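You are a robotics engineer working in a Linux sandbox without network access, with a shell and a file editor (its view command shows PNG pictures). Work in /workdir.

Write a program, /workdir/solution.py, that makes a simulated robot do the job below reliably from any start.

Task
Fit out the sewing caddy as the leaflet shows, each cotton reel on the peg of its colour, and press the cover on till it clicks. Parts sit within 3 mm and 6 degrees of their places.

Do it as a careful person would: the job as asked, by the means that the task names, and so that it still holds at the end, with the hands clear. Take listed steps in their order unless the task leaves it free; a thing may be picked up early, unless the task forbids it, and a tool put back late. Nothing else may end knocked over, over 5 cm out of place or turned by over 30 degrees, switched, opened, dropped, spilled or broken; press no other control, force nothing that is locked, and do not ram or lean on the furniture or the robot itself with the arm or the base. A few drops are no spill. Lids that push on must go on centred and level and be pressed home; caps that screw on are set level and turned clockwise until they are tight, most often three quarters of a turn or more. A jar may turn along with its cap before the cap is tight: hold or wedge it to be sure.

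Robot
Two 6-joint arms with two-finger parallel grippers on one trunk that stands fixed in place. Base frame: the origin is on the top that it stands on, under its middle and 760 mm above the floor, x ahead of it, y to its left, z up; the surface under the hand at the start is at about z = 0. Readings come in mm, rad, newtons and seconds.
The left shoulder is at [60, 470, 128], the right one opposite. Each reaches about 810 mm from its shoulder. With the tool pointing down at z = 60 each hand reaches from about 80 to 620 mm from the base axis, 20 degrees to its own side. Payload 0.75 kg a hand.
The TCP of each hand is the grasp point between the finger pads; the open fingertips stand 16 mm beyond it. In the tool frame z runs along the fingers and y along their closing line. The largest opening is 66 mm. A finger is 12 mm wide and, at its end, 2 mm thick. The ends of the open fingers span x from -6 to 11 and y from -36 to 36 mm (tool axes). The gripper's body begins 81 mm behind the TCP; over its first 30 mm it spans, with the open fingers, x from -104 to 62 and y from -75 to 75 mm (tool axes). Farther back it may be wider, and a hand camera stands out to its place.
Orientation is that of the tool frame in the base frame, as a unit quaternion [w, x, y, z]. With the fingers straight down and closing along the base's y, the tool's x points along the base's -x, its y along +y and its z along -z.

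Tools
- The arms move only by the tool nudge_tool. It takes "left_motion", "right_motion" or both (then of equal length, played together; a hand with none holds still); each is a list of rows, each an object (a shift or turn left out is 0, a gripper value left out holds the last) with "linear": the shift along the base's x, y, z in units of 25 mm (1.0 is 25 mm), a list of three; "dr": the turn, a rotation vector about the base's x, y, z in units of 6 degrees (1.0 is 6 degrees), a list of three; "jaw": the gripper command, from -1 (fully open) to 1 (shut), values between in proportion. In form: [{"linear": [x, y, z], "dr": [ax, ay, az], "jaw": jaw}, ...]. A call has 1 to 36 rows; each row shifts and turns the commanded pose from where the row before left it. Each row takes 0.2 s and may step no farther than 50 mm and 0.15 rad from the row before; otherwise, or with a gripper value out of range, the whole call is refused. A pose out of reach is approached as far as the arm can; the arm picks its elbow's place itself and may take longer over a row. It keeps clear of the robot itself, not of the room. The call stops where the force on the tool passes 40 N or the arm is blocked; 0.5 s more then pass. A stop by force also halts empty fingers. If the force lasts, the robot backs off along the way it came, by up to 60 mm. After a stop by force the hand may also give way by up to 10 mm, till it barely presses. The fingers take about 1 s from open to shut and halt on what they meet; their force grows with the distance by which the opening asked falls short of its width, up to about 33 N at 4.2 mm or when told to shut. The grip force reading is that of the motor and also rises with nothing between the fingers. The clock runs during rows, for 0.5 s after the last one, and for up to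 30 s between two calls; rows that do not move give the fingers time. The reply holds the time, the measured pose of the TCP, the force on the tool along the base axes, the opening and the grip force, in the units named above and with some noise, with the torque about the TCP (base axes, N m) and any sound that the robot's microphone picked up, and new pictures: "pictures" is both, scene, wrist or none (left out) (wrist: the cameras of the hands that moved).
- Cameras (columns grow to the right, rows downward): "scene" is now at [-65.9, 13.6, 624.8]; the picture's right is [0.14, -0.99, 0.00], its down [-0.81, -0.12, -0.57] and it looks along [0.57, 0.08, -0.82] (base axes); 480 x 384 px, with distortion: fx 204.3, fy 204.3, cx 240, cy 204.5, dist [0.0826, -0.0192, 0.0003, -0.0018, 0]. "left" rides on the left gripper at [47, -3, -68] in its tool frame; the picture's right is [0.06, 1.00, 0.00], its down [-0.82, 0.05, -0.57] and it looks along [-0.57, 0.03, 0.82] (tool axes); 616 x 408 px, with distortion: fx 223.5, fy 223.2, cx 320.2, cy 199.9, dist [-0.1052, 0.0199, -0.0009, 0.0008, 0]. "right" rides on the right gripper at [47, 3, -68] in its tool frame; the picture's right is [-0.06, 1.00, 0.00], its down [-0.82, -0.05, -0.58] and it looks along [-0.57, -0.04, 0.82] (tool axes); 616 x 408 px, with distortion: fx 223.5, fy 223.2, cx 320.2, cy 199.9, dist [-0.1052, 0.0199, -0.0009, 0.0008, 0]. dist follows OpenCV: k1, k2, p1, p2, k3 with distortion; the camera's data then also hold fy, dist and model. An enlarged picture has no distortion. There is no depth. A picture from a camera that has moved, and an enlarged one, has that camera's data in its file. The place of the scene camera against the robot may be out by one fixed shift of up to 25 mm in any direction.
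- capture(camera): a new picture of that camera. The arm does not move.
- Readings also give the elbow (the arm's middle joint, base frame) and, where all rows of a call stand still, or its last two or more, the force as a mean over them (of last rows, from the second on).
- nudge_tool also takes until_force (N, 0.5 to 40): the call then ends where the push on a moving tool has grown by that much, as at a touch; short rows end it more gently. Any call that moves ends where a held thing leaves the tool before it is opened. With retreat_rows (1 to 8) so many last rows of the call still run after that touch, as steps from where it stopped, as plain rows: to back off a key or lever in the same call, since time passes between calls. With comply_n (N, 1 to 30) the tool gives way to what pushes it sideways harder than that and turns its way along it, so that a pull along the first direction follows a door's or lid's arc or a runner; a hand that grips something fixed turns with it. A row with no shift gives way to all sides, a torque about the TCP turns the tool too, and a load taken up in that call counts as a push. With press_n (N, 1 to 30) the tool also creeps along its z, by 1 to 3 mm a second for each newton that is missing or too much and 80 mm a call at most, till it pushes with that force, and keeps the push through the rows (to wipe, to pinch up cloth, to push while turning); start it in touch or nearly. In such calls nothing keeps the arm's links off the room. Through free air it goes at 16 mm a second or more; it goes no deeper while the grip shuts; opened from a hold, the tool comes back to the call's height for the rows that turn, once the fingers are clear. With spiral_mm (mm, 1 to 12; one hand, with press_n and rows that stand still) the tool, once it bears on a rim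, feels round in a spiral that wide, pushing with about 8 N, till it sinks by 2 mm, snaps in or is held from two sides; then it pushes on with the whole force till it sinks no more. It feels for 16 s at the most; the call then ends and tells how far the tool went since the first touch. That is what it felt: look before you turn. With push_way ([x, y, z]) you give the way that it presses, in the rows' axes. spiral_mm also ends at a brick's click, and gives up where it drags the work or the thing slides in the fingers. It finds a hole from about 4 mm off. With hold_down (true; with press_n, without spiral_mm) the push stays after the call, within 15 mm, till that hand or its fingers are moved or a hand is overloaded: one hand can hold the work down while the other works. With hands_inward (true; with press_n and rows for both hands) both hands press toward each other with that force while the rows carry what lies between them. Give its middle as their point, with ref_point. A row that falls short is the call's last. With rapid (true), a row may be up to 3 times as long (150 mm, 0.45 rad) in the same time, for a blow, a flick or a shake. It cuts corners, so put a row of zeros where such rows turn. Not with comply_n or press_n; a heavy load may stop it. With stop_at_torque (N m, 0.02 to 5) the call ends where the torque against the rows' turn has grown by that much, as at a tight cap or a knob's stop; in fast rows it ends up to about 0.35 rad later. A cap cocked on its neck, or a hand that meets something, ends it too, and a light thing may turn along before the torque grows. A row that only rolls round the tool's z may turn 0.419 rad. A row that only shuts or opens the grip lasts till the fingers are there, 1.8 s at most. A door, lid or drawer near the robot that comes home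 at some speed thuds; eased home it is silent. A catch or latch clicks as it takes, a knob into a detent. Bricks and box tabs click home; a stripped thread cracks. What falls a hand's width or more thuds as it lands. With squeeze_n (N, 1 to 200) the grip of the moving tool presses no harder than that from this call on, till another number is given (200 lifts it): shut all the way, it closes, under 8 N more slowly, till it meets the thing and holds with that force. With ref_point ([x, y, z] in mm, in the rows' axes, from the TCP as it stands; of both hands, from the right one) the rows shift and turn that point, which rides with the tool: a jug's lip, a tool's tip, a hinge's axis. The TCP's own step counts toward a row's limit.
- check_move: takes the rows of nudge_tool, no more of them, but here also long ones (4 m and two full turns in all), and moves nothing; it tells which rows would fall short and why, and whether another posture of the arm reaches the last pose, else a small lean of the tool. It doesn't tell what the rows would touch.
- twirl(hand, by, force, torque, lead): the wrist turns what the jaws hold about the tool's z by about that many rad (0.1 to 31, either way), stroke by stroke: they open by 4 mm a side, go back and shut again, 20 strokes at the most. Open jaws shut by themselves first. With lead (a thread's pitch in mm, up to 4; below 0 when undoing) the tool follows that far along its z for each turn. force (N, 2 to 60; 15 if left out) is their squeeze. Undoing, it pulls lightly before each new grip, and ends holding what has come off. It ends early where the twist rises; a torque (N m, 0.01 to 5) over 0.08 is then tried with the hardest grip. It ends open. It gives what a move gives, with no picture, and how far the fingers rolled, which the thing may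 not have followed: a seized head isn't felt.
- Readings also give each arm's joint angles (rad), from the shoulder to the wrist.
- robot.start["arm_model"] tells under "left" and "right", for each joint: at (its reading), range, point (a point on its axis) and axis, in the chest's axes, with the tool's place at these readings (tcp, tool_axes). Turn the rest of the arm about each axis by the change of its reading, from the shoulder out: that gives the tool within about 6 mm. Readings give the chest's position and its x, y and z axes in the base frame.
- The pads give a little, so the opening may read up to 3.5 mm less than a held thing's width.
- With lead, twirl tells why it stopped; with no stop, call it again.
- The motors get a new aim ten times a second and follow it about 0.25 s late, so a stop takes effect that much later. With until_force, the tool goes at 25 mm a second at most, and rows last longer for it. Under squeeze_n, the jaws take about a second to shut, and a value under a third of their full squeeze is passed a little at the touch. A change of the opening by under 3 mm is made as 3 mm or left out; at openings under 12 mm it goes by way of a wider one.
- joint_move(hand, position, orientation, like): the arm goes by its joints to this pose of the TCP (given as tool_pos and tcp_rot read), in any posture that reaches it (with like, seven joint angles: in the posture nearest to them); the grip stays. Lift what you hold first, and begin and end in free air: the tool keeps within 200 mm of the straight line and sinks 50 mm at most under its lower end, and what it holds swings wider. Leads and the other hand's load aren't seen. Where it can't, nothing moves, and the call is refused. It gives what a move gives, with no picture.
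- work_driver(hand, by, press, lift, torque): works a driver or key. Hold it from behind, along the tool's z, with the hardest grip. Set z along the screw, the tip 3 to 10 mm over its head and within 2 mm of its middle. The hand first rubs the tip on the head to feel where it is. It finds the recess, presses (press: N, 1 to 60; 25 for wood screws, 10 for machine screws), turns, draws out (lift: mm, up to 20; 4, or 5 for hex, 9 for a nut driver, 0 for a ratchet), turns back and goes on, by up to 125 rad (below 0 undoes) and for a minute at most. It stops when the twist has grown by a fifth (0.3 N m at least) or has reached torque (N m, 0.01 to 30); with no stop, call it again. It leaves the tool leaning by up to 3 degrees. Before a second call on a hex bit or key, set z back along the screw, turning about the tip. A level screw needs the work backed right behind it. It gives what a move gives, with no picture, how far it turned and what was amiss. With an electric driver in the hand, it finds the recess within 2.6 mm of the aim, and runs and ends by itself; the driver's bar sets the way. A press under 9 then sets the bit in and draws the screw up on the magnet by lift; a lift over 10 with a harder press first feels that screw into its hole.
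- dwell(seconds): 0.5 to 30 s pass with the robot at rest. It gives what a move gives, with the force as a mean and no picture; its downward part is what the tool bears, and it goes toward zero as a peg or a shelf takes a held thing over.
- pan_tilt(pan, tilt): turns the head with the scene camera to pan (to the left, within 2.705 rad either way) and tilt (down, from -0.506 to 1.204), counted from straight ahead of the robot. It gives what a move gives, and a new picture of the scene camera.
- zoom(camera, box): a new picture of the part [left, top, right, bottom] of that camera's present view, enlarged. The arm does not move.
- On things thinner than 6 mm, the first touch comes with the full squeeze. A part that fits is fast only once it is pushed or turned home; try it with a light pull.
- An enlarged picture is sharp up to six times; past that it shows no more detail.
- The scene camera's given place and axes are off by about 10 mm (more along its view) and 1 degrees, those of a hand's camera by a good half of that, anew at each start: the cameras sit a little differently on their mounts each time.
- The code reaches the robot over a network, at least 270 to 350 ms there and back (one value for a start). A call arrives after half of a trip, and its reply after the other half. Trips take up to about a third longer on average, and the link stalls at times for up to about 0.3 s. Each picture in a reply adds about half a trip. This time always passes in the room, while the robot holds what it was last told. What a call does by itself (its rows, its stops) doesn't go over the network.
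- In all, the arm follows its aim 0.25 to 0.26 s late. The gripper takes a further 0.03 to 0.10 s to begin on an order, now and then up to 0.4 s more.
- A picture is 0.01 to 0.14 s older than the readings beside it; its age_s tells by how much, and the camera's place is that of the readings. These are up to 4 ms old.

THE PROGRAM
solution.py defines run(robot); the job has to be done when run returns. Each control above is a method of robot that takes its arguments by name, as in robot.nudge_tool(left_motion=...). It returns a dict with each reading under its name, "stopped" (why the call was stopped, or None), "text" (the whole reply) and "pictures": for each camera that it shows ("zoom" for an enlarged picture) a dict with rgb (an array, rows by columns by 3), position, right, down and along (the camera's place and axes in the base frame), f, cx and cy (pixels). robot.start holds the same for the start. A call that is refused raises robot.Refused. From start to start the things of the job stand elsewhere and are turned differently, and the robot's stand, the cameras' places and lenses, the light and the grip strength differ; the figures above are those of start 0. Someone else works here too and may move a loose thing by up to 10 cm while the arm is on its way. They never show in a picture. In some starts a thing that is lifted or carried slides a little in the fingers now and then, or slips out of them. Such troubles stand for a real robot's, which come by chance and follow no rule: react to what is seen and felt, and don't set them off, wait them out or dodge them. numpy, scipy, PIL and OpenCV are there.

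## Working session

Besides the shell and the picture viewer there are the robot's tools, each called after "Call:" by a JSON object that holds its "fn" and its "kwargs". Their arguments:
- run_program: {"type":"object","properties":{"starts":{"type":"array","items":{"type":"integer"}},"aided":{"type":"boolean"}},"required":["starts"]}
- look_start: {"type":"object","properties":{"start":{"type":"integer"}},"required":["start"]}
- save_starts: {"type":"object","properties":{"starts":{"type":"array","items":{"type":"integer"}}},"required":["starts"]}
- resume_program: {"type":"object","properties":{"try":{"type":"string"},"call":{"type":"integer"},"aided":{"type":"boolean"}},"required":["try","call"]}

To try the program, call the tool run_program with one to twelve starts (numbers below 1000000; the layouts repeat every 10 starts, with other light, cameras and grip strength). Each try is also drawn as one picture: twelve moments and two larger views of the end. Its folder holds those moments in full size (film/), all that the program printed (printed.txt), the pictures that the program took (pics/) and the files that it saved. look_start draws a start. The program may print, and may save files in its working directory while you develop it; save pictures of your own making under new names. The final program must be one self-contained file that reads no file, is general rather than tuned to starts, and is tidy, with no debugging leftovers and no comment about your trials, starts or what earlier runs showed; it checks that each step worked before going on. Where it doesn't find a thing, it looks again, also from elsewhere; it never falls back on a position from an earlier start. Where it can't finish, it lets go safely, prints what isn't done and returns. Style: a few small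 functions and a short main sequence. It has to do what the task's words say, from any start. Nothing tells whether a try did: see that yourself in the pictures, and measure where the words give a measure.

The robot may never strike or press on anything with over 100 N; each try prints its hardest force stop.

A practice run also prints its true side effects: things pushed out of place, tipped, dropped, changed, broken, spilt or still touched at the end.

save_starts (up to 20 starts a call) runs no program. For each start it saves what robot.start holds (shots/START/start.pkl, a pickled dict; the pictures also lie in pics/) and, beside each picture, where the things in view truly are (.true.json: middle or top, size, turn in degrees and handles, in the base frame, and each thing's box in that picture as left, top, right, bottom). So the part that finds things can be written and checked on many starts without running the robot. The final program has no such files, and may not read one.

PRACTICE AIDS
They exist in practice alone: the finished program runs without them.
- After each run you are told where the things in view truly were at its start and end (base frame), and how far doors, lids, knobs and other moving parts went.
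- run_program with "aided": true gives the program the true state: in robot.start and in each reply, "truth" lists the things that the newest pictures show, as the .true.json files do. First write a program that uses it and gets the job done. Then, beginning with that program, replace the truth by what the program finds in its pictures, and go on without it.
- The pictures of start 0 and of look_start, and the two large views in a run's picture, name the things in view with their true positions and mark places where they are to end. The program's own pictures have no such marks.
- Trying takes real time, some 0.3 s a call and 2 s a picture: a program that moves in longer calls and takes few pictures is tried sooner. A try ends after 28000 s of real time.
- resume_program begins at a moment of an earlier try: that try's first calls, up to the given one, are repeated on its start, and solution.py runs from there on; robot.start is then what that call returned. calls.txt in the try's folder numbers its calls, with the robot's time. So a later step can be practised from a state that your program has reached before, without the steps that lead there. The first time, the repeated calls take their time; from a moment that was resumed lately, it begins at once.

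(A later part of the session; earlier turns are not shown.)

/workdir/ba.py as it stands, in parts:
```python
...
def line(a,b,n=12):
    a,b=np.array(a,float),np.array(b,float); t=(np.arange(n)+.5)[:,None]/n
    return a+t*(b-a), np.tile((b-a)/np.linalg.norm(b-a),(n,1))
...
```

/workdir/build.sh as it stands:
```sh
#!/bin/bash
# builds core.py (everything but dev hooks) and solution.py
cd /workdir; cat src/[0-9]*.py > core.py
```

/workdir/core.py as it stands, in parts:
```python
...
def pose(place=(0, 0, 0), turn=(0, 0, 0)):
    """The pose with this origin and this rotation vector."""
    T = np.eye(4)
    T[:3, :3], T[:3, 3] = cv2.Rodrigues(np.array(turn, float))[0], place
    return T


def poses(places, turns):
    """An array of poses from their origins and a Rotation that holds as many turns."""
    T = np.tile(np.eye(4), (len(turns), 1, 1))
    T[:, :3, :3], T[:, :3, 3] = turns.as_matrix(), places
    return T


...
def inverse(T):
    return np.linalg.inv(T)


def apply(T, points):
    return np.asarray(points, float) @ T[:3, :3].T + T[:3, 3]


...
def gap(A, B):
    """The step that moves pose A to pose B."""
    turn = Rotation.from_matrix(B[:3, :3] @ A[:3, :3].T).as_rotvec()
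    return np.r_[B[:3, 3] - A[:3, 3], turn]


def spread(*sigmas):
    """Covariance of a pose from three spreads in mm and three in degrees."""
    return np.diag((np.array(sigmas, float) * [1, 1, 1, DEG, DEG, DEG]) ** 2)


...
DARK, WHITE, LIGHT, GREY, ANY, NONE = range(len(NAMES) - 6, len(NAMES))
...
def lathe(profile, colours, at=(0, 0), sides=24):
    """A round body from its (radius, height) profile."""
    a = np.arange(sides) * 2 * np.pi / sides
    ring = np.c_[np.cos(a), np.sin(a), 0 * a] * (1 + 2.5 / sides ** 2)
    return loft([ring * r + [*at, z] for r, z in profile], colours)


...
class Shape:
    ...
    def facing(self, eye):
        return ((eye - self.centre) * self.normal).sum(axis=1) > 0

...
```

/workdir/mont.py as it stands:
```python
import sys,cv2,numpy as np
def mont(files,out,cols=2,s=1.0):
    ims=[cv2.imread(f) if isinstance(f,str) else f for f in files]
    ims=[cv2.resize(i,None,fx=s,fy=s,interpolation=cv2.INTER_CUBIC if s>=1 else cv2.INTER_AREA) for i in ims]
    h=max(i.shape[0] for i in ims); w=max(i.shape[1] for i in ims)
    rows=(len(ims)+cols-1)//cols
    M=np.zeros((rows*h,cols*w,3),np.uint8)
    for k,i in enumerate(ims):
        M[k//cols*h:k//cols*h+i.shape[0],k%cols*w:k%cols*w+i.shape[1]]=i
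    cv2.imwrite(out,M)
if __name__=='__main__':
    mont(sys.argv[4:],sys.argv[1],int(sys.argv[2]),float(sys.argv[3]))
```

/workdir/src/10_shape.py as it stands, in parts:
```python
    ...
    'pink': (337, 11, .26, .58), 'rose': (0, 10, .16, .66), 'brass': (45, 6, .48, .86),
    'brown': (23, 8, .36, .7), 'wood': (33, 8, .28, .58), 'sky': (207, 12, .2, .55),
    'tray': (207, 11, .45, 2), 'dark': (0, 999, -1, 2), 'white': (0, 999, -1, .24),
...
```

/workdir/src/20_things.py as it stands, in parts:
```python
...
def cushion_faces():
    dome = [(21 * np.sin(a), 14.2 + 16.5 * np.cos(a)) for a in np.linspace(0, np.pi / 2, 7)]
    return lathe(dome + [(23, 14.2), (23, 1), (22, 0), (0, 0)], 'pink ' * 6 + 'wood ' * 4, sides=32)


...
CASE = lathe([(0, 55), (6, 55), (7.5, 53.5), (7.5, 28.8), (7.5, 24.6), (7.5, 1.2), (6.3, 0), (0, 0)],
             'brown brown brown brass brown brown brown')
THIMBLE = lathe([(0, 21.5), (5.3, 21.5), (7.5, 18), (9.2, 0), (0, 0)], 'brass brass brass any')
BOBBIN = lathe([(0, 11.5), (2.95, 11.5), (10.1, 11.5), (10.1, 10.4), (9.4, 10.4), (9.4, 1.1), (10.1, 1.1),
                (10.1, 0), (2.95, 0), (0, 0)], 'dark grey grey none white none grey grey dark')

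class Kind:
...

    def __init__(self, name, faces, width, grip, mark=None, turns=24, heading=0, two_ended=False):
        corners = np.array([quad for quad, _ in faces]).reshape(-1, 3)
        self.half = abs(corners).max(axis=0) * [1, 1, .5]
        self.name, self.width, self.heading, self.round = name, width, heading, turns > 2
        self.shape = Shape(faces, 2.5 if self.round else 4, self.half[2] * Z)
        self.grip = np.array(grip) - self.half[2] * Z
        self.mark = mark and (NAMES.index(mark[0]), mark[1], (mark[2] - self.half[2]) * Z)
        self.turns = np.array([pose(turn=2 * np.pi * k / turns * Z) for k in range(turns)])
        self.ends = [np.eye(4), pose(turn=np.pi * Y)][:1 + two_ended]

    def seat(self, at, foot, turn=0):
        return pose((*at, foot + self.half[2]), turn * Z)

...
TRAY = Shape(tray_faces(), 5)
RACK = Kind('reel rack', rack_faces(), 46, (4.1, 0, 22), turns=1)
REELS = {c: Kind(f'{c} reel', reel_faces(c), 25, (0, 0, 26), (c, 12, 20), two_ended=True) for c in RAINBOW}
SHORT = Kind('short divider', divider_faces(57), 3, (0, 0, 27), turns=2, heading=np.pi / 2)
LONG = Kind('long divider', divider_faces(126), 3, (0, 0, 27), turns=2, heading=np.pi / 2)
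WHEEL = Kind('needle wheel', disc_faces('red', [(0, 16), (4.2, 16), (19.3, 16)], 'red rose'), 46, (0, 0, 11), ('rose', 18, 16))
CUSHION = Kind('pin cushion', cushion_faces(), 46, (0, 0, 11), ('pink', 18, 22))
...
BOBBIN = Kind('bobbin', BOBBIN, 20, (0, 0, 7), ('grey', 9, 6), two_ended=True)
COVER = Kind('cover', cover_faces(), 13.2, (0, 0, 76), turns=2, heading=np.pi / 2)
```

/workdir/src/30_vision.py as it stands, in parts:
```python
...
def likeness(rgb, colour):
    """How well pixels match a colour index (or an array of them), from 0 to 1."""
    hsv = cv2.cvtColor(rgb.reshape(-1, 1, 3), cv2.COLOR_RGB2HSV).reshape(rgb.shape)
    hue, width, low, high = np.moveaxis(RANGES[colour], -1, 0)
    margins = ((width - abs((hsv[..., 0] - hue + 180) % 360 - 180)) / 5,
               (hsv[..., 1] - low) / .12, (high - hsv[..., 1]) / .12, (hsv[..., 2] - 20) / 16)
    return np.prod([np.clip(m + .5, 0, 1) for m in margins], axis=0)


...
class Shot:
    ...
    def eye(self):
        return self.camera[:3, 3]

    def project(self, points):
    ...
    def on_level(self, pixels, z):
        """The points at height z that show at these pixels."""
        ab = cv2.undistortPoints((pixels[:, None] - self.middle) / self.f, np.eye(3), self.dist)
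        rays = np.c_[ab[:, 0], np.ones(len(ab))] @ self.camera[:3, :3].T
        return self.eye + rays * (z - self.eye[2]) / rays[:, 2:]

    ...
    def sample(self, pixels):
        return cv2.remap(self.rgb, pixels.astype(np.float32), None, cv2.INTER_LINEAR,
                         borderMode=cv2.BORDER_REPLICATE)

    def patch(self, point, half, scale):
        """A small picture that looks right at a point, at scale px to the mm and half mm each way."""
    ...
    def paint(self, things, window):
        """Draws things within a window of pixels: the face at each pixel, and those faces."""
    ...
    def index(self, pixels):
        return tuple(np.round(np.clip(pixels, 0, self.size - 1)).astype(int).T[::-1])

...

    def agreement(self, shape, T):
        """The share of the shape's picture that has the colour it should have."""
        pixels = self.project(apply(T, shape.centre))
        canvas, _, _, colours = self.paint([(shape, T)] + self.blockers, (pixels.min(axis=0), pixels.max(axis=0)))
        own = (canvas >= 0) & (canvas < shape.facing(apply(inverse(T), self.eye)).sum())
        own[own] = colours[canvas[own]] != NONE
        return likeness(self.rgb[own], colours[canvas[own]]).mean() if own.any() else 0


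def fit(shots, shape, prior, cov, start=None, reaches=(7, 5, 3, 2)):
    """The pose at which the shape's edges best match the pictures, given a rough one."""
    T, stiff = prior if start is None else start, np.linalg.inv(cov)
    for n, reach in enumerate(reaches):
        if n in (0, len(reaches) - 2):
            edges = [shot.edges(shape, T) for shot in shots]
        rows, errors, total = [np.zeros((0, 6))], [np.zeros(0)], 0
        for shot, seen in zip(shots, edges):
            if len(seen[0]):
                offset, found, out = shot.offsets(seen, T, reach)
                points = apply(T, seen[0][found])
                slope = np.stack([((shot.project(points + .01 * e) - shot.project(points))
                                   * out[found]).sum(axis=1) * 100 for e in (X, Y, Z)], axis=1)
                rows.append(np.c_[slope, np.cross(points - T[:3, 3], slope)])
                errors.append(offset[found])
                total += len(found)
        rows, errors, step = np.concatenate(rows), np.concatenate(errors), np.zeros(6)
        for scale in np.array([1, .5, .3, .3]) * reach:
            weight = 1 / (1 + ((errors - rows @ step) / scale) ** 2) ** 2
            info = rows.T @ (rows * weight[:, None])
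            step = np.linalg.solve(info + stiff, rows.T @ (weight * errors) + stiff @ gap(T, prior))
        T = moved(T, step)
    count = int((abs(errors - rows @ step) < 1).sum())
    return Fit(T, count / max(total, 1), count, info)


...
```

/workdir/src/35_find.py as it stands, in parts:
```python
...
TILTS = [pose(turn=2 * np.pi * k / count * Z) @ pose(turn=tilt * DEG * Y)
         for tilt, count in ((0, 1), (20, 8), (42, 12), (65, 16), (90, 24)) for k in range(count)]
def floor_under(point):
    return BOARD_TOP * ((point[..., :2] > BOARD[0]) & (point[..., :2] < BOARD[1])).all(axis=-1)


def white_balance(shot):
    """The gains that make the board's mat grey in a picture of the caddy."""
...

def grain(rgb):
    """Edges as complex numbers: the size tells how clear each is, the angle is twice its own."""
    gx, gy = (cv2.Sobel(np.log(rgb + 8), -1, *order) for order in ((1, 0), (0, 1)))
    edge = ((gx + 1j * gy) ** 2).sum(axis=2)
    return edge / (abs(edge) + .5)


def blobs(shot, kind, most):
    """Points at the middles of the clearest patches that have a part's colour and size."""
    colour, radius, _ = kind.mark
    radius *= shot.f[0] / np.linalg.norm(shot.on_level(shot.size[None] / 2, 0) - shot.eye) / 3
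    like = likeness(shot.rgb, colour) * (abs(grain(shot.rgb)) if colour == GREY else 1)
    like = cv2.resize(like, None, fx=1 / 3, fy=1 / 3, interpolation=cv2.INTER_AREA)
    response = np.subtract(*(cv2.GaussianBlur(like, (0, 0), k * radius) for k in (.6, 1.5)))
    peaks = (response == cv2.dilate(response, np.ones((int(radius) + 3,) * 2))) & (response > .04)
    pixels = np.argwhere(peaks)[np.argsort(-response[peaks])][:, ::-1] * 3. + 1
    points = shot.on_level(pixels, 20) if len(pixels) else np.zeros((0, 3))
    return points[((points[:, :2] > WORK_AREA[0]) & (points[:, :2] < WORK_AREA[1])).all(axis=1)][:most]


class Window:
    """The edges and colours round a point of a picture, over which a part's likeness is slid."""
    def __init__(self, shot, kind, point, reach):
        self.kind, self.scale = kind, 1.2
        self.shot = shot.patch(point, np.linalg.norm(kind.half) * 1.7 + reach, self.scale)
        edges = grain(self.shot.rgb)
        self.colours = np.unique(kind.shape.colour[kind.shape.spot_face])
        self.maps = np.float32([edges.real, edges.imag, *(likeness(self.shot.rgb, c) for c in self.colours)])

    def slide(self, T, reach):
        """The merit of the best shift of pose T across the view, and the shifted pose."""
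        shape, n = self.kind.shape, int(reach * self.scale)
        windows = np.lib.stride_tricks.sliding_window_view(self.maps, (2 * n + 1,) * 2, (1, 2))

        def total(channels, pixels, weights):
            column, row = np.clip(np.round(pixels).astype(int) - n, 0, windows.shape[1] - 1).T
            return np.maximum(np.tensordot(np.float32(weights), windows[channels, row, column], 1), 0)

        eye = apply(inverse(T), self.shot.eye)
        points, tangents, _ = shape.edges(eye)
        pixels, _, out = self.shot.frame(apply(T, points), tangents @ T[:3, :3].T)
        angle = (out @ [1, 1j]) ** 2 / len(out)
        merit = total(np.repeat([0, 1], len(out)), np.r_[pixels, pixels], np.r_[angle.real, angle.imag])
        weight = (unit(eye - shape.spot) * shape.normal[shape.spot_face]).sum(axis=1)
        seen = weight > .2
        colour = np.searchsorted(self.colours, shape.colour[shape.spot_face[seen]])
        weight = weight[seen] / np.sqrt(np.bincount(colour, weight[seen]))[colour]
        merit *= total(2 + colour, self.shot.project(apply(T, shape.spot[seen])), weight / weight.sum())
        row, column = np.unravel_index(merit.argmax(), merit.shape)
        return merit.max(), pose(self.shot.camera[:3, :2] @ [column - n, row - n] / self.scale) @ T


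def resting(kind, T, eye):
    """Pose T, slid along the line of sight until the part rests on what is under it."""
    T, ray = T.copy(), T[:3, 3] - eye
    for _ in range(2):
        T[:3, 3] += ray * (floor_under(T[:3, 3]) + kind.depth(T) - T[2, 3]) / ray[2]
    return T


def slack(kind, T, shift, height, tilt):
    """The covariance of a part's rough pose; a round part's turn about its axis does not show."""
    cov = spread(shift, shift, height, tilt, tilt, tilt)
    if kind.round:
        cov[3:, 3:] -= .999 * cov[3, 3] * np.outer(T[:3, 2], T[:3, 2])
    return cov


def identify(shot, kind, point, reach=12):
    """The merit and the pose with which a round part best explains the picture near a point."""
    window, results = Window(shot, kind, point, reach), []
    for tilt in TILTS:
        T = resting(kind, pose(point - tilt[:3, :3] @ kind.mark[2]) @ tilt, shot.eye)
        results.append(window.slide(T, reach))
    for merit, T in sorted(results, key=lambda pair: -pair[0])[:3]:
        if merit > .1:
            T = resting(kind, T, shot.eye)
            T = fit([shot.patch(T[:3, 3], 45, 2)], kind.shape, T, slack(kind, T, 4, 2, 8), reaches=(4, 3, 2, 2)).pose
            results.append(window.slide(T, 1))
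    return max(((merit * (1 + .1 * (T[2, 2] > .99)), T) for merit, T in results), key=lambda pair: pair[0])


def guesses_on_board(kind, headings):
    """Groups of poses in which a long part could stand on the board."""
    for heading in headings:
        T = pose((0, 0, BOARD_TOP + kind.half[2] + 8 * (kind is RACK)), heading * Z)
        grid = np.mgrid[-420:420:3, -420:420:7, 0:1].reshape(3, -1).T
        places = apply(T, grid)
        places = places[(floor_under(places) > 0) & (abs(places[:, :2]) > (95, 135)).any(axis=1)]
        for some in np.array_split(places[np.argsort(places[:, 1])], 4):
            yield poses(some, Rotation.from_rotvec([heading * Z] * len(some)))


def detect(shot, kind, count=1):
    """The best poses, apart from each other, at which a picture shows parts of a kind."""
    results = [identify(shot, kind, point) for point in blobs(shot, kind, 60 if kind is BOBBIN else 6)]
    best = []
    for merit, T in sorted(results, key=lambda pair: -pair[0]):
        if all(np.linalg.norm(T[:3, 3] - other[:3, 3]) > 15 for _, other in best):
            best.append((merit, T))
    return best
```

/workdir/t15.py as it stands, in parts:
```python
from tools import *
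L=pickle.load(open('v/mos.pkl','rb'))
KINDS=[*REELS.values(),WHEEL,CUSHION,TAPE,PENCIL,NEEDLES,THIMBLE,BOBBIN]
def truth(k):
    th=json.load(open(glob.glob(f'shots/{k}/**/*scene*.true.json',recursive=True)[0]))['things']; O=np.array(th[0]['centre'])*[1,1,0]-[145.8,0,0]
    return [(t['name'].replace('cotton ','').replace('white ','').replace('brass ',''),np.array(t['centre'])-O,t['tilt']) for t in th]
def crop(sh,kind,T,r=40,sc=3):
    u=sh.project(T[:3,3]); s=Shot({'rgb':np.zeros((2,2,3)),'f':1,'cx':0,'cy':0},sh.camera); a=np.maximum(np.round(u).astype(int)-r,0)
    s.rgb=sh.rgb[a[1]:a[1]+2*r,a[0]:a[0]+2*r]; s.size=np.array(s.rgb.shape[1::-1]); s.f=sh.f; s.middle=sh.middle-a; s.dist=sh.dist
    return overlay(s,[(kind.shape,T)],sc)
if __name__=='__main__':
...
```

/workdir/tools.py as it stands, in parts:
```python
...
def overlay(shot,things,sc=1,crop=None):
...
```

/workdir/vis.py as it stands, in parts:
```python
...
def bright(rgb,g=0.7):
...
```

View /workdir/v/a.png

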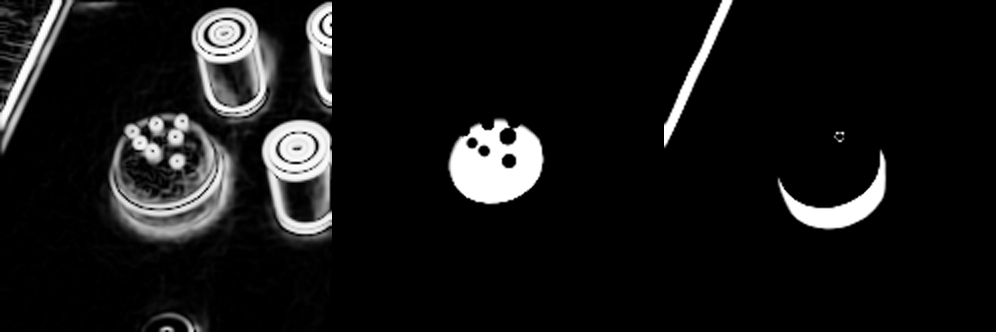

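```bash
cd /workdir && python - <<'EOF'
s=open('src/20_things.py').read()
s=s.replace("""    dome = [(21 * np.sin(a), 14.2 + 16.5 * np.cos(a)) for a in np.linspace(0, np.pi / 2, 7)]
    return lathe(dome + [(23, 14.2), (23, 1), (22, 0), (0, 0)], 'pink ' * 6 + 'wood ' * 4, sides=32)""",
"""    dome = [(21.1 * np.sin(a) ** .87, 14.3 + 17.4 * np.cos(a) ** .87) for a in np.linspace(0, 1.57, 7)]
    return lathe(dome + [(23, 13.6), (23, 1), (22, 0), (0, 0)], 'pink ' * 6 + 'wood ' * 4, sides=32)""")
s=s.replace("(19.3, 16)","(20.1, 16)").replace("'dark grey grey none white none grey grey dark'","'dark grey grey none grey none grey grey dark'")
open('src/20_things.py','w').write(s)
s=open('src/35_find.py').read()
s=s.replace('''def grain(rgb):
    """Edges as complex numbers: the size tells how clear each is, the angle is twice its own."""
    gx, gy = (cv2.Sobel(np.log(rgb + 8), -1, *order) for order in ((1, 0), (0, 1)))
''','''def grain(rgb, *maps):
    """Edges as complex numbers: the size tells how clear each is, the angle is twice its own."""
    layers = np.dstack([np.log(rgb + 8), *(cv2.GaussianBlur(m, (0, 0), .8) / 2 for m in maps)])
    gx, gy = (cv2.Sobel(layers, -1, *order) for order in ((1, 0), (0, 1)))
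''')
s=s.replace('''        edges = grain(self.shot.rgb)
        self.colours = np.unique(kind.shape.colour[kind.shape.spot_face])
        self.maps = np.float32([edges.real, edges.imag, *(likeness(self.shot.rgb, c) for c in self.colours)])
''','''        self.colours = np.unique(kind.shape.colour[kind.shape.spot_face])
        light = np.log(self.shot.rgb.sum(axis=2) + 24)
        dark = np.clip(4 * (cv2.GaussianBlur(light, (0, 0), 4) - light), 0, 1)
        maps = [dark if c == DARK else likeness(self.shot.rgb, c) for c in self.colours]
        edges = grain(self.shot.rgb, *(m for m, c in zip(maps, self.colours) if c < DARK))
        self.maps = np.float32([edges.real, edges.imag, *maps])
''')
s=s.replace("weight / weight.sum())\n","weight / weight.sum()) ** 1.5\n        merit *= min(len(out) / self.kind.outline, 1) ** .5\n")
a=s.index("def identify")
s=s[:a]+'''def identify(shot, kind, point, reach=12):
    """The merit and the pose with which a round part best explains the picture near a point."""
    def rated(T, reach):
        merit, T = window.slide(T, reach)
        return merit * (1.1 if T[2, 2] > .99 else 1 if T[2, 2] < .15 else .92), T

    window = Window(shot, kind, point, reach)
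    rough = [rated(resting(kind, pose(point - T[:3, :3] @ kind.mark[2]) @ T, shot.eye), reach) for T in TILTS]
    results = [(0, rough[0][1])]
    for merit, T in sorted(rough, key=first, reverse=True)[:3]:
        if merit > .1:
            T = resting(kind, T, shot.eye)
            found = fit([shot.patch(T[:3, 3], 45, 1.6)], kind.shape, T, slack(kind, T, 4, 2, 8), reaches=(4, 3, 2, 2))
            results.append((rated(found.pose, 1)[0] * found.share ** .3, found.pose))
    return max(results, key=first)


def first(pair):
    return pair[0]


def long_parts(shot, kind):
    """Merits and poses of a long part, tried beside every long straight edge in the picture."""
    grey = cv2.normalize(np.log(shot.rgb[..., 0] + 8), None, 0, 255, cv2.NORM_MINMAX, cv2.CV_8U)
    ends = cv2.createLineSegmentDetector().detect(grey)[0].reshape(-1, 2)
    ends = shot.on_level(ends.astype(float), kind.foot + kind.half[2] + kind.grip[2]).reshape(-1, 2, 3)
    grid, rough, tried = np.mgrid[-30:31:2.5, -70:71:7, 0:1].reshape(3, -1).T, [], []
    for a, b in sorted(ends, key=lambda pair: -np.linalg.norm(pair[1] - pair[0])):
        if np.linalg.norm(b - a) > 35 and floor_under((a + b) / 2):
            for turn in np.arange(2 // len(kind.turns)) * np.pi + np.arctan2(*(b - a)[1::-1]) + np.pi / 2:
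                T = pose((a + b) / 2 - kind.grip[2] * Z, turn * Z)
                guesses = poses(apply(T, grid), Rotation.from_rotvec([turn * Z] * len(grid)))
                scores = shot.scores(kind.shape, T, guesses, 2.5)
                rough.append((scores.max(), guesses[scores.argmax()]))
    for _, T in sorted(rough, key=first, reverse=True):
        if len(tried) < 8 and all(np.linalg.norm(gap(T, other)[:3]) > 6 for other in tried):
            tried.append(T)
            found = fit([shot], kind.shape, T, spread(6, 6, 1, .3, .3, 3), reaches=(8, 6, 4, 3, 2))
            yield found.share * shot.agreement(kind.shape, found.pose), found.pose


def recognise(shot, wanted, known):
    """Finds the wanted parts, where the known things do not already explain the picture."""
    explained, wanted, found = np.zeros(shot.rgb.shape[:2], np.uint8), list(wanted), []
    for shape, T in known:
        explained |= shot.showing(shape, T)
    candidates = []
    for kind in dict.fromkeys(wanted):
        if kind.round:
            points = blobs(shot, kind, 30 if kind is BOBBIN else 6, explained)
            candidates += [(*identify(shot, kind, point), kind) for point in points]
        else:
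            candidates += [(*pair, kind) for pair in long_parts(shot, kind)]
    for merit, T, kind in sorted(candidates, key=lambda c: c[0] + c[2].half[1] / 250, reverse=True):
        own = shot.showing(kind.shape, T) if kind in wanted and merit > .15 else None
        if own is not None and own.any() and (own & explained).sum() < .5 * own.sum():
            wanted.remove(kind)
            found.append((kind, T, merit))
            explained |= own
    return found


'''
s=s.replace("def blobs(shot, kind, most):","def blobs(shot, kind, most, explained):").replace("like = likeness(shot.rgb, colour) * (abs","like = likeness(shot.rgb, colour) * (1 - explained) * (abs")
open('src/35_find.py','w').write(s)
s=open('src/30_vision.py').read()
a=s.index("    def agreement"); b=s.index("def fit(")
s=s[:a]+'''    def agreement(self, shape, T):
        """The share of the shape's surface in view that has the colour it should have."""
        seen = shape.facing(apply(inverse(T), self.eye))[shape.spot_face]
        rgb = self.sample(self.project(apply(T, shape.spot[seen]))[None])[0]
        return likeness(rgb, shape.colour[shape.spot_face[seen]]).mean()

    def showing(self, shape, T):
        """A mask of the pixels at which the shape should show and whose colour agrees."""
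        canvas, _, _, colours = self.paint([(shape, T)], (0, self.size))
        mask = canvas >= 0
        if mask.any():
            mask[mask] = likeness(self.rgb[mask], np.minimum(colours[canvas[mask]], ANY)) > .3
        return cv2.dilate(np.uint8(mask), np.ones((5, 5)))


'''+s[b:]
open('src/30_vision.py','w').write(s)
s=open('src/20_things.py').read()
s=s.replace("heading=0, two_ended=False):","foot=0, two_ended=False):").replace("self.width, self.heading, self.round = name, width, heading, turns > 2","self.width, self.foot, self.round = name, width, foot, turns > 2")
s=s.replace("        self.grip = np.array","        self.outline = len(self.shape.edges(np.array([400., 0, 400]))[0])\n        self.grip = np.array")
s=s.replace("turns=1)","turns=1, foot=17.4)").replace("heading=np.pi / 2","foot=9.4")
open('src/20_things.py','w').write(s)
EOF
./build.sh
cat > t13.py <<'EOF'
from t15 import *
ims=[]
W=[RACK,COVER,LONG,SHORT,SHORT]+KINDS+[BOBBIN]*2
for k in map(int,sys.argv[1:]):
    sh=L[k]; sh.gains=np.ones(3); sh.rgb*=np.float32(white_balance(sh)); t0=time.time(); tr=truth(k); s=''
    F=recognise(sh,W,[(TRAY,np.eye(4))]); F.sort(key=lambda f:W.index(f[0]))
    for kind,T,m in F:
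        tilt=np.degrees(np.arccos(T[2,2])); c=[(np.linalg.norm(p-T[:3,3]),t) for nm,p,t in tr if nm==kind.name]
        s+=' |'+kind.name[:3]+kind.name[-2:]+' %.2f'%m+(' e%.0f t%.0f/%d'%(min(c)[0],tilt,min(c)[1]) if c and (kind is not BOBBIN or min(c)[0]<15) else ' (%.0f,%.0f) t%.0f'%(*T[:2,3],tilt))
        if kind.round: ims.append(overlay(sh.patch(T[:3,3],33,1.9),[(kind.shape,T)]))
    while len(ims)%15: ims.append(ims[-1]*0)
    print(k,'%.0fs'%(time.time()-t0),len(F),s)
mont(ims,'v/d%s.png'%sys.argv[1],15,1)
EOF
export OMP_NUM_THREADS=1 OPENBLAS_NUM_THREADS=1; python t13.py 0 1 2 3 4 & python t13.py 5 6 7 8 9; wait; python mont.py v/a.png 1 1 v/d0.png v/d5.png
```

```text
0 14s 20  |reeck 0.85 e1 t0/0 |cover 0.52 (69,-257) t0 |loner 0.87 e1 t0/0 |shoer 0.57 e3 t0/0 |shoer 0.50 e4 t0/0 |redel 0.63 e3 t1/0 |orael 0.53 e3 t2/0 |yelel 0.58 e2 t2/0 |greel 0.52 e2 t91/90 |bluel 0.73 e2 t2/0 |purel 0.73 e3 t1/0 |neeel 0.79 e3 t1/0 |pinon 0.40 e1 t5/0 |tapre 0.88 e1 t1/0 |chail 0.92 (254,324) t3 |neese 0.53 (188,264) t0 |thile 0.88 e0 t1/0 |bobin 0.85 e4 t1/0 |bobin 0.63 e1 t4/0 |bobin 0.61 (-4,176) t7
1 14s 19  |reeck 0.83 e1 t0/0 |cover 0.52 (69,-257) t0 |loner 0.88 e1 t0/0 |shoer 0.26 e81 t0/0 |redel 0.64 e3 t1/0 |orael 0.52 e3 t2/0 |yelel 0.52 e2 t2/0 |greel 0.71 e2 t1/0 |bluel 0.63 e3 t1/0 |purel 0.71 e3 t2/0 |neeel 0.82 e1 t1/0 |pinon 0.42 e2 t5/0 |tapre 0.89 e1 t1/0 |chail 0.78 (206,241) t9 |neese 0.48 (225,369) t92 |thile 0.82 e0 t1/0 |bobin 0.74 e3 t1/0 |bobin 0.71 (-4,176) t4 |bobin 0.62 e0 t3/0
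2 14s 20  |reeck 0.84 e1 t0/0 |cover 0.51 (68,-257) t0 |loner 0.84 e1 t0/0 |shoer 0.53 e6 t0/0 |shoer 0.47 e120 t0/0 |redel 0.66 e2 t1/0 |orael 0.46 e3 t1/0 |yelel 0.56 e2 t2/0 |greel 0.53 e1 t90/90 |bluel 0.66 e2 t1/0 |purel 0.75 e2 t1/0 |neeel 0.87 e1 t1/0 |pinon 0.35 e2 t7/0 |tapre 0.88 e1 t1/0 |chail 0.78 (206,336) t1 |neese 0.35 (261,353) t41 |thile 0.91 e0 t1/0 |bobin 0.86 e4 t1/0 |bobin 0.68 e1 t5/0 |bobin 0.68 (-110,260) t48
3 14s 20  |reeck 0.81 e1 t0/0 |cover 0.55 (69,-257) t0 |loner 0.90 e2 t0/0 |shoer 0.78 e2 t0/0 |shoer 0.42 e144 t0/0 |redel 0.55 e2 t2/0 |orael 0.33 e2 t89/90 |yelel 0.43 e1 t2/0 |greel 0.63 e2 t2/0 |bluel 0.73 e1 t1/0 |purel 0.67 e2 t2/0 |neeel 0.85 e2 t1/0 |pinon 0.36 e2 t6/0 |tapre 0.87 e1 t1/0 |chail 0.81 (191,266) t3 |neese 0.30 (244,329) t41 |thile 0.84 e0 t0/0 |bobin 0.73 e3 t22/33 |bobin 0.72 (-1,177) t4 |bobin 0.61 e4 t3/0
4 13s 19  |cover 0.58 (68,-257) t0 |loner 0.87 e1 t0/0 |shoer 0.66 e4 t0/0 |shoer 0.46 e157 t0/0 |redel 0.52 e2 t2/0 |orael 0.39 e2 t2/0 |yelel 0.42 e2 t2/0 |greel 0.42 e1 t90/90 |bluel 0.67 e2 t2/0 |purel 0.64 e2 t1/0 |neeel 0.80 e2 t2/0 |pinon 0.24 e1 t10/0 |tapre 0.82 e1 t0/0 |chail 0.68 (178,229) t3 |neese 0.27 (279,261) t67 |thile 0.77 e0 t0/0 |bobin 0.82 e4 t1/0 |bobin 0.52 e1 t8/0 |bobin 0.52 (-1,176) t8
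5 15s 18  |cover 0.56 (69,-257) t0 |loner 0.87 e1 t0/0 |shoer 0.39 e1 t0/0 |shoer 0.32 e55 t0/0 |redel 0.54 e2 t1/0 |orael 0.46 e1 t1/0 |greel 0.71 e1 t1/0 |bluel 0.66 e2 t1/0 |purel 0.71 e1 t1/0 |neeel 0.77 e3 t2/0 |pinon 0.39 e2 t6/0 |tapre 0.87 e1 t1/0 |chail 0.72 (199,262) t3 |neese 0.49 (209,355) t92 |thile 0.56 e0 t1/0 |bobin 0.83 e3 t3/0 |bobin 0.83 e1 t2/0 |bobin 0.75 (-4,176) t5
6 16s 19  |cover 0.44 (69,-257) t0 |loner 0.85 e1 t0/0 |shoer 0.75 e3 t0/0 |shoer 0.47 e1 t0/0 |redel 0.67 e2 t1/0 |orael 0.53 e2 t2/0 |yelel 0.57 e1 t2/0 |greel 0.47 e1 t90/90 |bluel 0.73 e2 t1/0 |purel 0.77 e3 t1/0 |neeel 0.82 e3 t1/0 |pinon 0.41 e2 t5/0 |tapre 0.88 e1 t1/0 |chail 0.77 (248,250) t4 |neese 0.51 (238,293) t1 |thile 0.78 e0 t1/0 |bobin 0.71 e3 t3/0 |bobin 0.71 e4 t3/0 |bobin 0.65 (-119,249) t91
7 14s 20  |reeck 0.84 e1 t0/0 |cover 0.53 (69,-257) t0 |loner 0.88 e2 t0/0 |shoer 0.71 e2 t0/0 |shoer 0.45 e3 t0/0 |redel 0.63 e2 t1/0 |orael 0.47 e2 t2/0 |yelel 0.50 e1 t2/0 |greel 0.51 e2 t91/90 |bluel 0.66 e2 t1/1 |purel 0.70 e3 t1/0 |neeel 0.87 e1 t2/0 |pinon 0.38 e2 t7/0 |tapre 0.87 e1 t1/0 |chail 0.76 (227,217) t3 |neese 0.39 (193,331) t46 |thile 0.77 e0 t1/0 |bobin 0.71 (-4,176) t5 |bobin 0.63 e3 t7/0 |bobin 0.47 (-298,-48) t94
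8 15s 19  |cover 0.56 (69,-257) t0 |loner 0.86 e2 t0/0 |shoer 0.57 e1 t0/0 |shoer 0.44 e2 t0/0 |redel 0.65 e3 t1/0 |orael 0.46 e3 t1/0 |yelel 0.60 e2 t1/0 |greel 0.72 e3 t1/0 |bluel 0.77 e2 t1/0 |purel 0.73 e3 t1/0 |neeel 0.83 e7 t2/0 |pinon 0.30 e1 t9/0 |tapre 0.85 e1 t1/0 |chail 0.68 (208,241) t12 |neese 0.33 (180,374) t39 |thile 0.66 e0 t2/0 |bobin 0.75 e4 t1/0 |bobin 0.50 (-300,-50) t95 |bobin 0.50 e0 t3/0
9 14s 19  |cover 0.55 (69,-257) t0 |loner 0.85 e1 t0/0 |shoer 0.75 e2 t0/0 |shoer 0.74 e2 t0/0 |redel 0.66 e3 t1/0 |orael 0.53 e2 t2/0 |yelel 0.61 e2 t2/0 |greel 0.68 e3 t1/0 |bluel 0.58 e4 t1/0 |purel 0.75 e3 t1/0 |neeel 0.74 e3 t24/24 |pinon 0.29 e2 t8/0 |tapre 0.74 e5 t14/15 |chail 0.66 (233,344) t14 |neese 0.50 (212,283) t45 |thile 0.87 e0 t1/0 |bobin 0.73 (-110,244) t38 |bobin 0.53 e1 t3/0 |bobin 0.45 e2 t32/32
```

```bash
cd /workdir && cat > t19.py <<'EOF'
from t15 import *
ims=[]
for k,p in ((0,(188,264,36.7)),(2,(247,343,27.5)),(3,(235,318,36.7)),(4,(256,252,27.5)),(7,(205,342,27.5)),(8,(173,368,27.5)),(9,(232,295,36.7))):
    sh=L[k]; sh.gains=np.ones(3); sh.rgb*=np.float32(white_balance(sh)); w=Window(sh,NEEDLES,np.array(p),12)
    m,T=w.slide(pose(p),12); T=resting(NEEDLES,T,sh.eye); f=fit([sh.patch(T[:3,3],45,1.6)],NEEDLES.shape,T,slack(NEEDLES,T,4,2,8),reaches=(4,3,2,2)); print(k,m,T[:3,3],f.share,w.slide(f.pose,1)[0])
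    u=sh.project(apply(T,[[-6,-3,z] for z in (-22,-10,-1,10,20)])); print(cv2.cvtColor(sh.sample(u[None]),cv2.COLOR_RGB2HSV)[0].round(2).tolist())
    ims+=[overlay(w.shot,[(NEEDLES.shape,f.pose)]),np.uint8(np.clip(abs(w.maps[0]+1j*w.maps[1]),0,1)*255)[...,None].repeat(3,2)]+[np.uint8(m*255)[...,None].repeat(3,2) for m in w.maps[2:]]
mont([ims[i*4+j] for j in range(4) for i in range(7)],'v/a.png',7,1.7)
EOF
python t19.py 2>&1 | sed 's/\([0-9]\.[0-9][0-9]\)[0-9]*/\1/g'
```

```text
0 0.51 [189.19 264.37  36.7 ] 0.75 0.52
[[25.45, 0.57, 38.31], [24.36, 0.57, 46.09], [41.24, 0.70, 66.83], [27.10, 0.64, 70.33], [27.10, 0.62, 69.86]]
2 0.21 [240.12 339.46  27.5 ] 0.35 0.19
[[25.05, 0.63, 28.27], [26.55, 0.62, 32.65], [39.02, 0.76, 66.18], [24.89, 0.61, 41.97], [24.79, 0.57, 55.47]]
3 0.32 [227.52 320.    36.7 ] 0.47 0.32
[[24.73, 0.66, 22.60], [25.75, 0.62, 41.75], [36.54, 0.75, 69.43], [24.89, 0.61, 68.47], [26.23, 0.62, 70.90]]
4 0.23 [252.48 250.11  27.5 ] 0.43 0.24
[[25.01, 0.73, 25.52], [24.72, 0.66, 36.22], [38.38, 0.73, 67.38], [25.80, 0.61, 46.50], [24.14, 0.62, 49.79]]
7 0.36 [212.38 342.81  27.5 ] 0.46 0.37
[[23.80, 0.57, 52.81], [25.19, 0.57, 59.88], [36.34, 0.75, 81.81], [24.71, 0.60, 66.62], [24.60, 0.60, 72.05]]
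8 0.19 [160.34 362.34  27.5 ] 0.38 0.18
[[25.37, 0.72, 37.20], [25.5, 0.69, 41.47], [33.88, 0.82, 62.99], [24.63, 0.63, 51.09], [24.87, 0.63, 54.5]]
9 0.50 [231.01 292.9   36.7 ] 0.52 0.50
[[26.72, 0.55, 74.55], [26.04, 0.57, 90.69], [39.49, 0.68, 117.18], [26.37, 0.60, 110.16], [27.12, 0.61, 114.48]]
```

View /workdir/v/a.png

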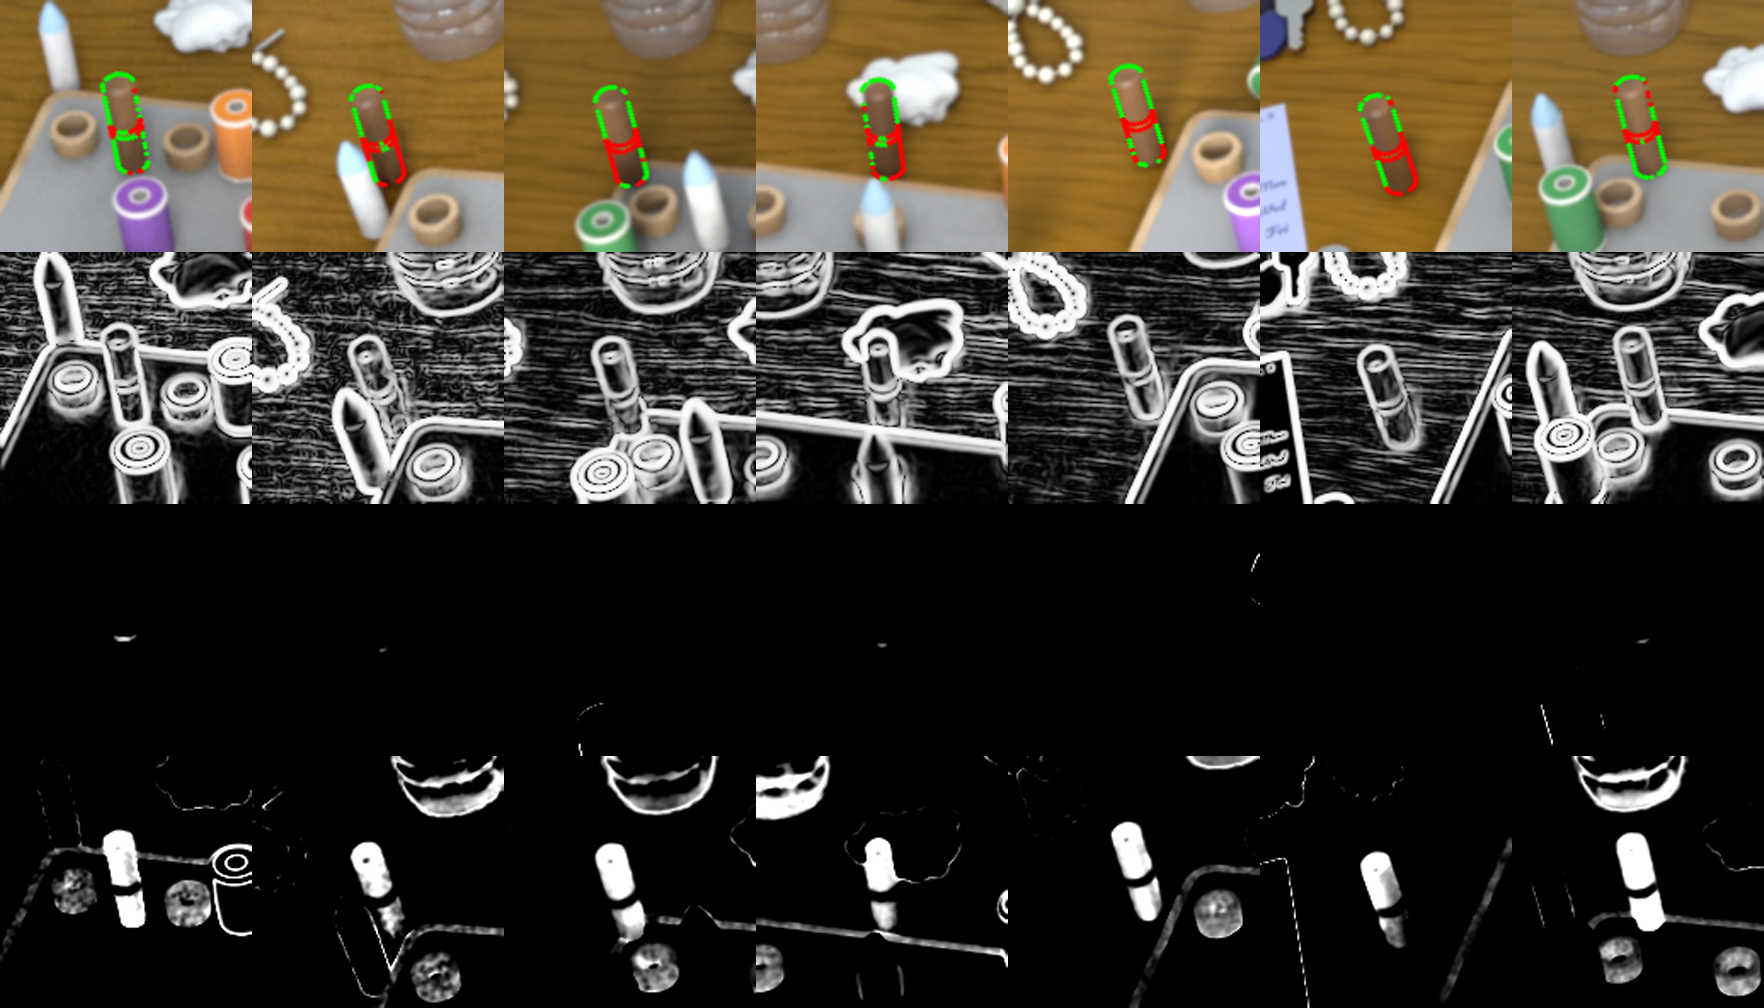

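```bash
cd /workdir && python - <<'EOF'
s=open('src/10_shape.py').read()
s=s.replace("'brown': (23, 8, .36, .7),","'gold': (39, 8, .5, .9), 'brown': (24, 6.5, .36, .78),")
open('src/10_shape.py','w').write(s)
s=open('src/20_things.py').read()
s=s.replace("'brown brown brown brass brown brown brown'","'brown brown brown gold brown brown brown'")
open('src/20_things.py','w').write(s)
s=open('src/30_vision.py').read()
s=s.replace("(hsv[..., 2] - 20) / 16","(hsv[..., 2] - 15) / 12")
open('src/30_vision.py','w').write(s)
s=open('src/35_find.py').read()
a=s.index("    def rated(T"); b=s.index("def first")
s=s[:a]+'''    def rated(T, reach):
        merit, T = window.slide(T, reach)
        leaning = .9 - .06 * kind.half[2] / kind.half[0]
        return merit * (1.1 if T[2, 2] > .998 else 1 if abs(T[2, 2]) < .15 else leaning), T

    window = Window(shot, kind, point, reach)
    rough = [rated(resting(kind, pose(point - T[:3, :3] @ kind.mark[2]) @ T, shot.eye), reach) for T in TILTS]
    results = [(0, rough[0][1])]
    for k, (merit, T) in enumerate(rough[:1] + sorted(rough[1:], key=first, reverse=True)[:3]):
        if merit > .08:
            T = resting(kind, T, shot.eye)
            found = fit([shot.patch(T[:3, 3], 45, 1.6)], kind.shape, T, slack(kind, T, 4, 2, 8 if k else .2),
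                        reaches=(4, 3, 2, 2))
            results.append((rated(found.pose, 1)[0] * found.share ** .3, found.pose))
    return max(results, key=first)


'''+s[b:]
open('src/35_find.py','w').write(s)
EOF
./build.sh; cat > t20.py <<'EOF'
from t15 import *
for k in (1,4,5,9):
    sh=L[k]; sh.gains=np.ones(3); sh.rgb*=np.float32(white_balance(sh))
    for kind,P in ((RACK,[(145.8,0)]),(SHORT,[(228,75),(228,-75)]),(COVER,[(68.5,-257)])):
        t0=time.time(); print(k,kind.name,[('%.2f'%m,*T[:2,3].round().astype(int).tolist(),round(np.degrees(np.arctan2(T[1,0],T[0,0])))) for m,T in long_parts(sh,kind)],'%.1f'%(time.time()-t0))
        for p in P:
            T=kind.seat(p,kind.foot,np.pi/2*(kind is COVER)); f=fit([sh],kind.shape,T,spread(3,3,1,.3,.3,1)); print('      true',sh.scores(kind.shape,T,np.array([T,f.pose]),2.5),'%.2f %.2f'%(f.share,sh.agreement(kind.shape,f.pose)))
grey = cv2.normalize(np.log(sh.rgb[..., 0] + 8), None, 0, 255, cv2.NORM_MINMAX, cv2.CV_8U); im=bright(sh.rgb)
for e in cv2.createLineSegmentDetector().detect(grey)[0].reshape(-1,4).astype(int):
    if np.hypot(*(e[:2]-e[2:]))>45: cv2.line(im,tuple(e[:2].tolist()),tuple(e[2:].tolist()),(0,0,255),1)
u=sh.project(np.array([200,-100,20.])).astype(int); cv2.imwrite('v/a.png',im[max(u[1]-130,0):u[1]+330,u[0]-480:u[0]+480])
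EOF
python t20.py
```

```text
1 reel rack [('0.83', 146, 0, 0), ('0.18', 213, -7, 180), ('0.14', 213, 8, 0), ('0.15', 213, 14, 180), ('0.13', 213, -13, 0), ('0.12', 213, -40, 0), ('0.15', 213, 47, 180), ('0.13', 213, -75, -180)] 3.2
      true [0.97 0.98] 0.97 0.86
1 short divider [('0.38', 207, 72, 179), ('0.70', 200, 0, 0), ('0.41', 205, -63, 179), ('0.44', 206, -71, 1), ('0.18', 106, 54, 0), ('0.33', 205, -114, -1), ('0.25', 206, -99, -179), ('0.32', 206, 100, -180)] 0.9
      true [0.89 0.92] 0.85 0.93
      true [0.9  0.91] 0.84 0.93
1 cover [('0.52', 69, -257, -90), ('0.25', 38, 8, 0), ('0.12', -48, -111, -90), ('0.12', -46, 109, 90), ('0.24', 38, -10, 180), ('0.14', -70, 109, 90), ('0.00', 145, -158, 180), ('0.00', 61, 6, 0)] 1.5
      true [0.59 0.6 ] 0.73 0.70
4 reel rack [('0.11', 183, 0, 0), ('0.15', 213, 7, 0), ('0.14', 213, 0, 0), ('0.18', 213, -7, 180), ('0.09', 124, 0, 0), ('0.12', 213, -45, 0), ('0.15', 213, 40, 180), ('0.12', 213, -40, 0)] 3.3
      true [0.97 0.97] 1.00 0.85
4 short divider [('0.71', 199, 0, 180), ('0.66', 224, 74, 0), ('0.36', 211, -41, -1), ('0.43', 205, 70, 2), ('0.46', 157, 215, 113), ('0.31', 202, 122, -90), ('0.41', 112, -39, 180), ('0.45', 138, 0, 0)] 0.9
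      true [0.8 0.9] 0.82 0.91
      true [0.84 0.88] 0.69 0.91
4 cover [('0.58', 68, -257, -90), ('0.25', 36, -7, -180), ('0.25', 36, 7, -180), ('0.15', -73, 111, 90), ('0.13', 43, -105, 90), ('0.13', 42, 111, -87), ('0.13', -80, -111, 90), ('0.13', -52, -111, -90)] 1.5
      true [0.61 0.61] 0.84 0.69
5 reel rack [('0.19', 211, -6, 180), ('0.15', 211, 7, 0), ('0.16', 216, -257, 0), ('0.14', 216, -294, 180), ('0.07', 216, -213, 2), ('0.15', 212, 46, 180), ('0.09', 124, 0, 0), ('0.11', 214, -214, -179)] 3.9
      true [0.97 0.97] 0.97 0.87
5 short divider [('0.46', 204, 71, 179), ('0.75', 198, 0, 180), ('0.36', 242, 76, -179), ('0.61', 198, -68, 0), ('0.39', 228, 74, 7), ('0.26', 232, -35, 8), ('0.38', 202, -113, -175), ('0.32', 201, 123, -89)] 1.0
      true [0.92 0.92] 0.76 0.92
      true [0.89 0.92] 0.83 0.90
5 cover [('0.56', 69, -257, -90), ('0.25', 36, 7, 0), ('0.25', 36, -6, 180), ('0.13', -50, -111, -90), ('0.13', -49, 110, 90), ('0.12', 42, 111, -87), ('0.12', 43, -105, 90), ('0.12', -79, 110, 90)] 1.8
      true [0.61 0.61] 0.80 0.70
9 reel rack [('0.18', 213, -7, 180), ('0.14', 213, 0, 0), ('0.10', 183, 0, 0), ('0.15', 213, 46, 180), ('0.14', 213, 7, 0), ('0.12', 213, -45, 0), ('0.13', 213, -73, -180), ('0.08', 124, 0, 0)] 3.3
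      true [0.97 0.98] 1.00 0.85
9 short divider [('0.74', 230, 75, 0), ('0.67', 199, 0, 180), ('0.62', 229, -75, 1), ('0.34', 206, -64, 180), ('0.29', 244, 76, -178), ('0.45', 111, 0, 0), ('0.75', 230, -75, 0), ('0.34', 263, -118, -2)] 0.8
      true [0.88 0.91] 0.84 0.92
      true [0.86 0.9 ] 0.83 0.91
9 cover [('0.55', 69, -257, 90), ('0.24', 37, 6, 180), ('0.12', -45, -111, 90), ('0.23', 37, -7, 0), ('0.09', 42, 110, -87), ('0.14', -71, -111, -90), ('0.00', 62, 6, 0), ('0.00', 146, -158, -180)] 1.6
      true [0.61 0.61] 0.79 0.69
```

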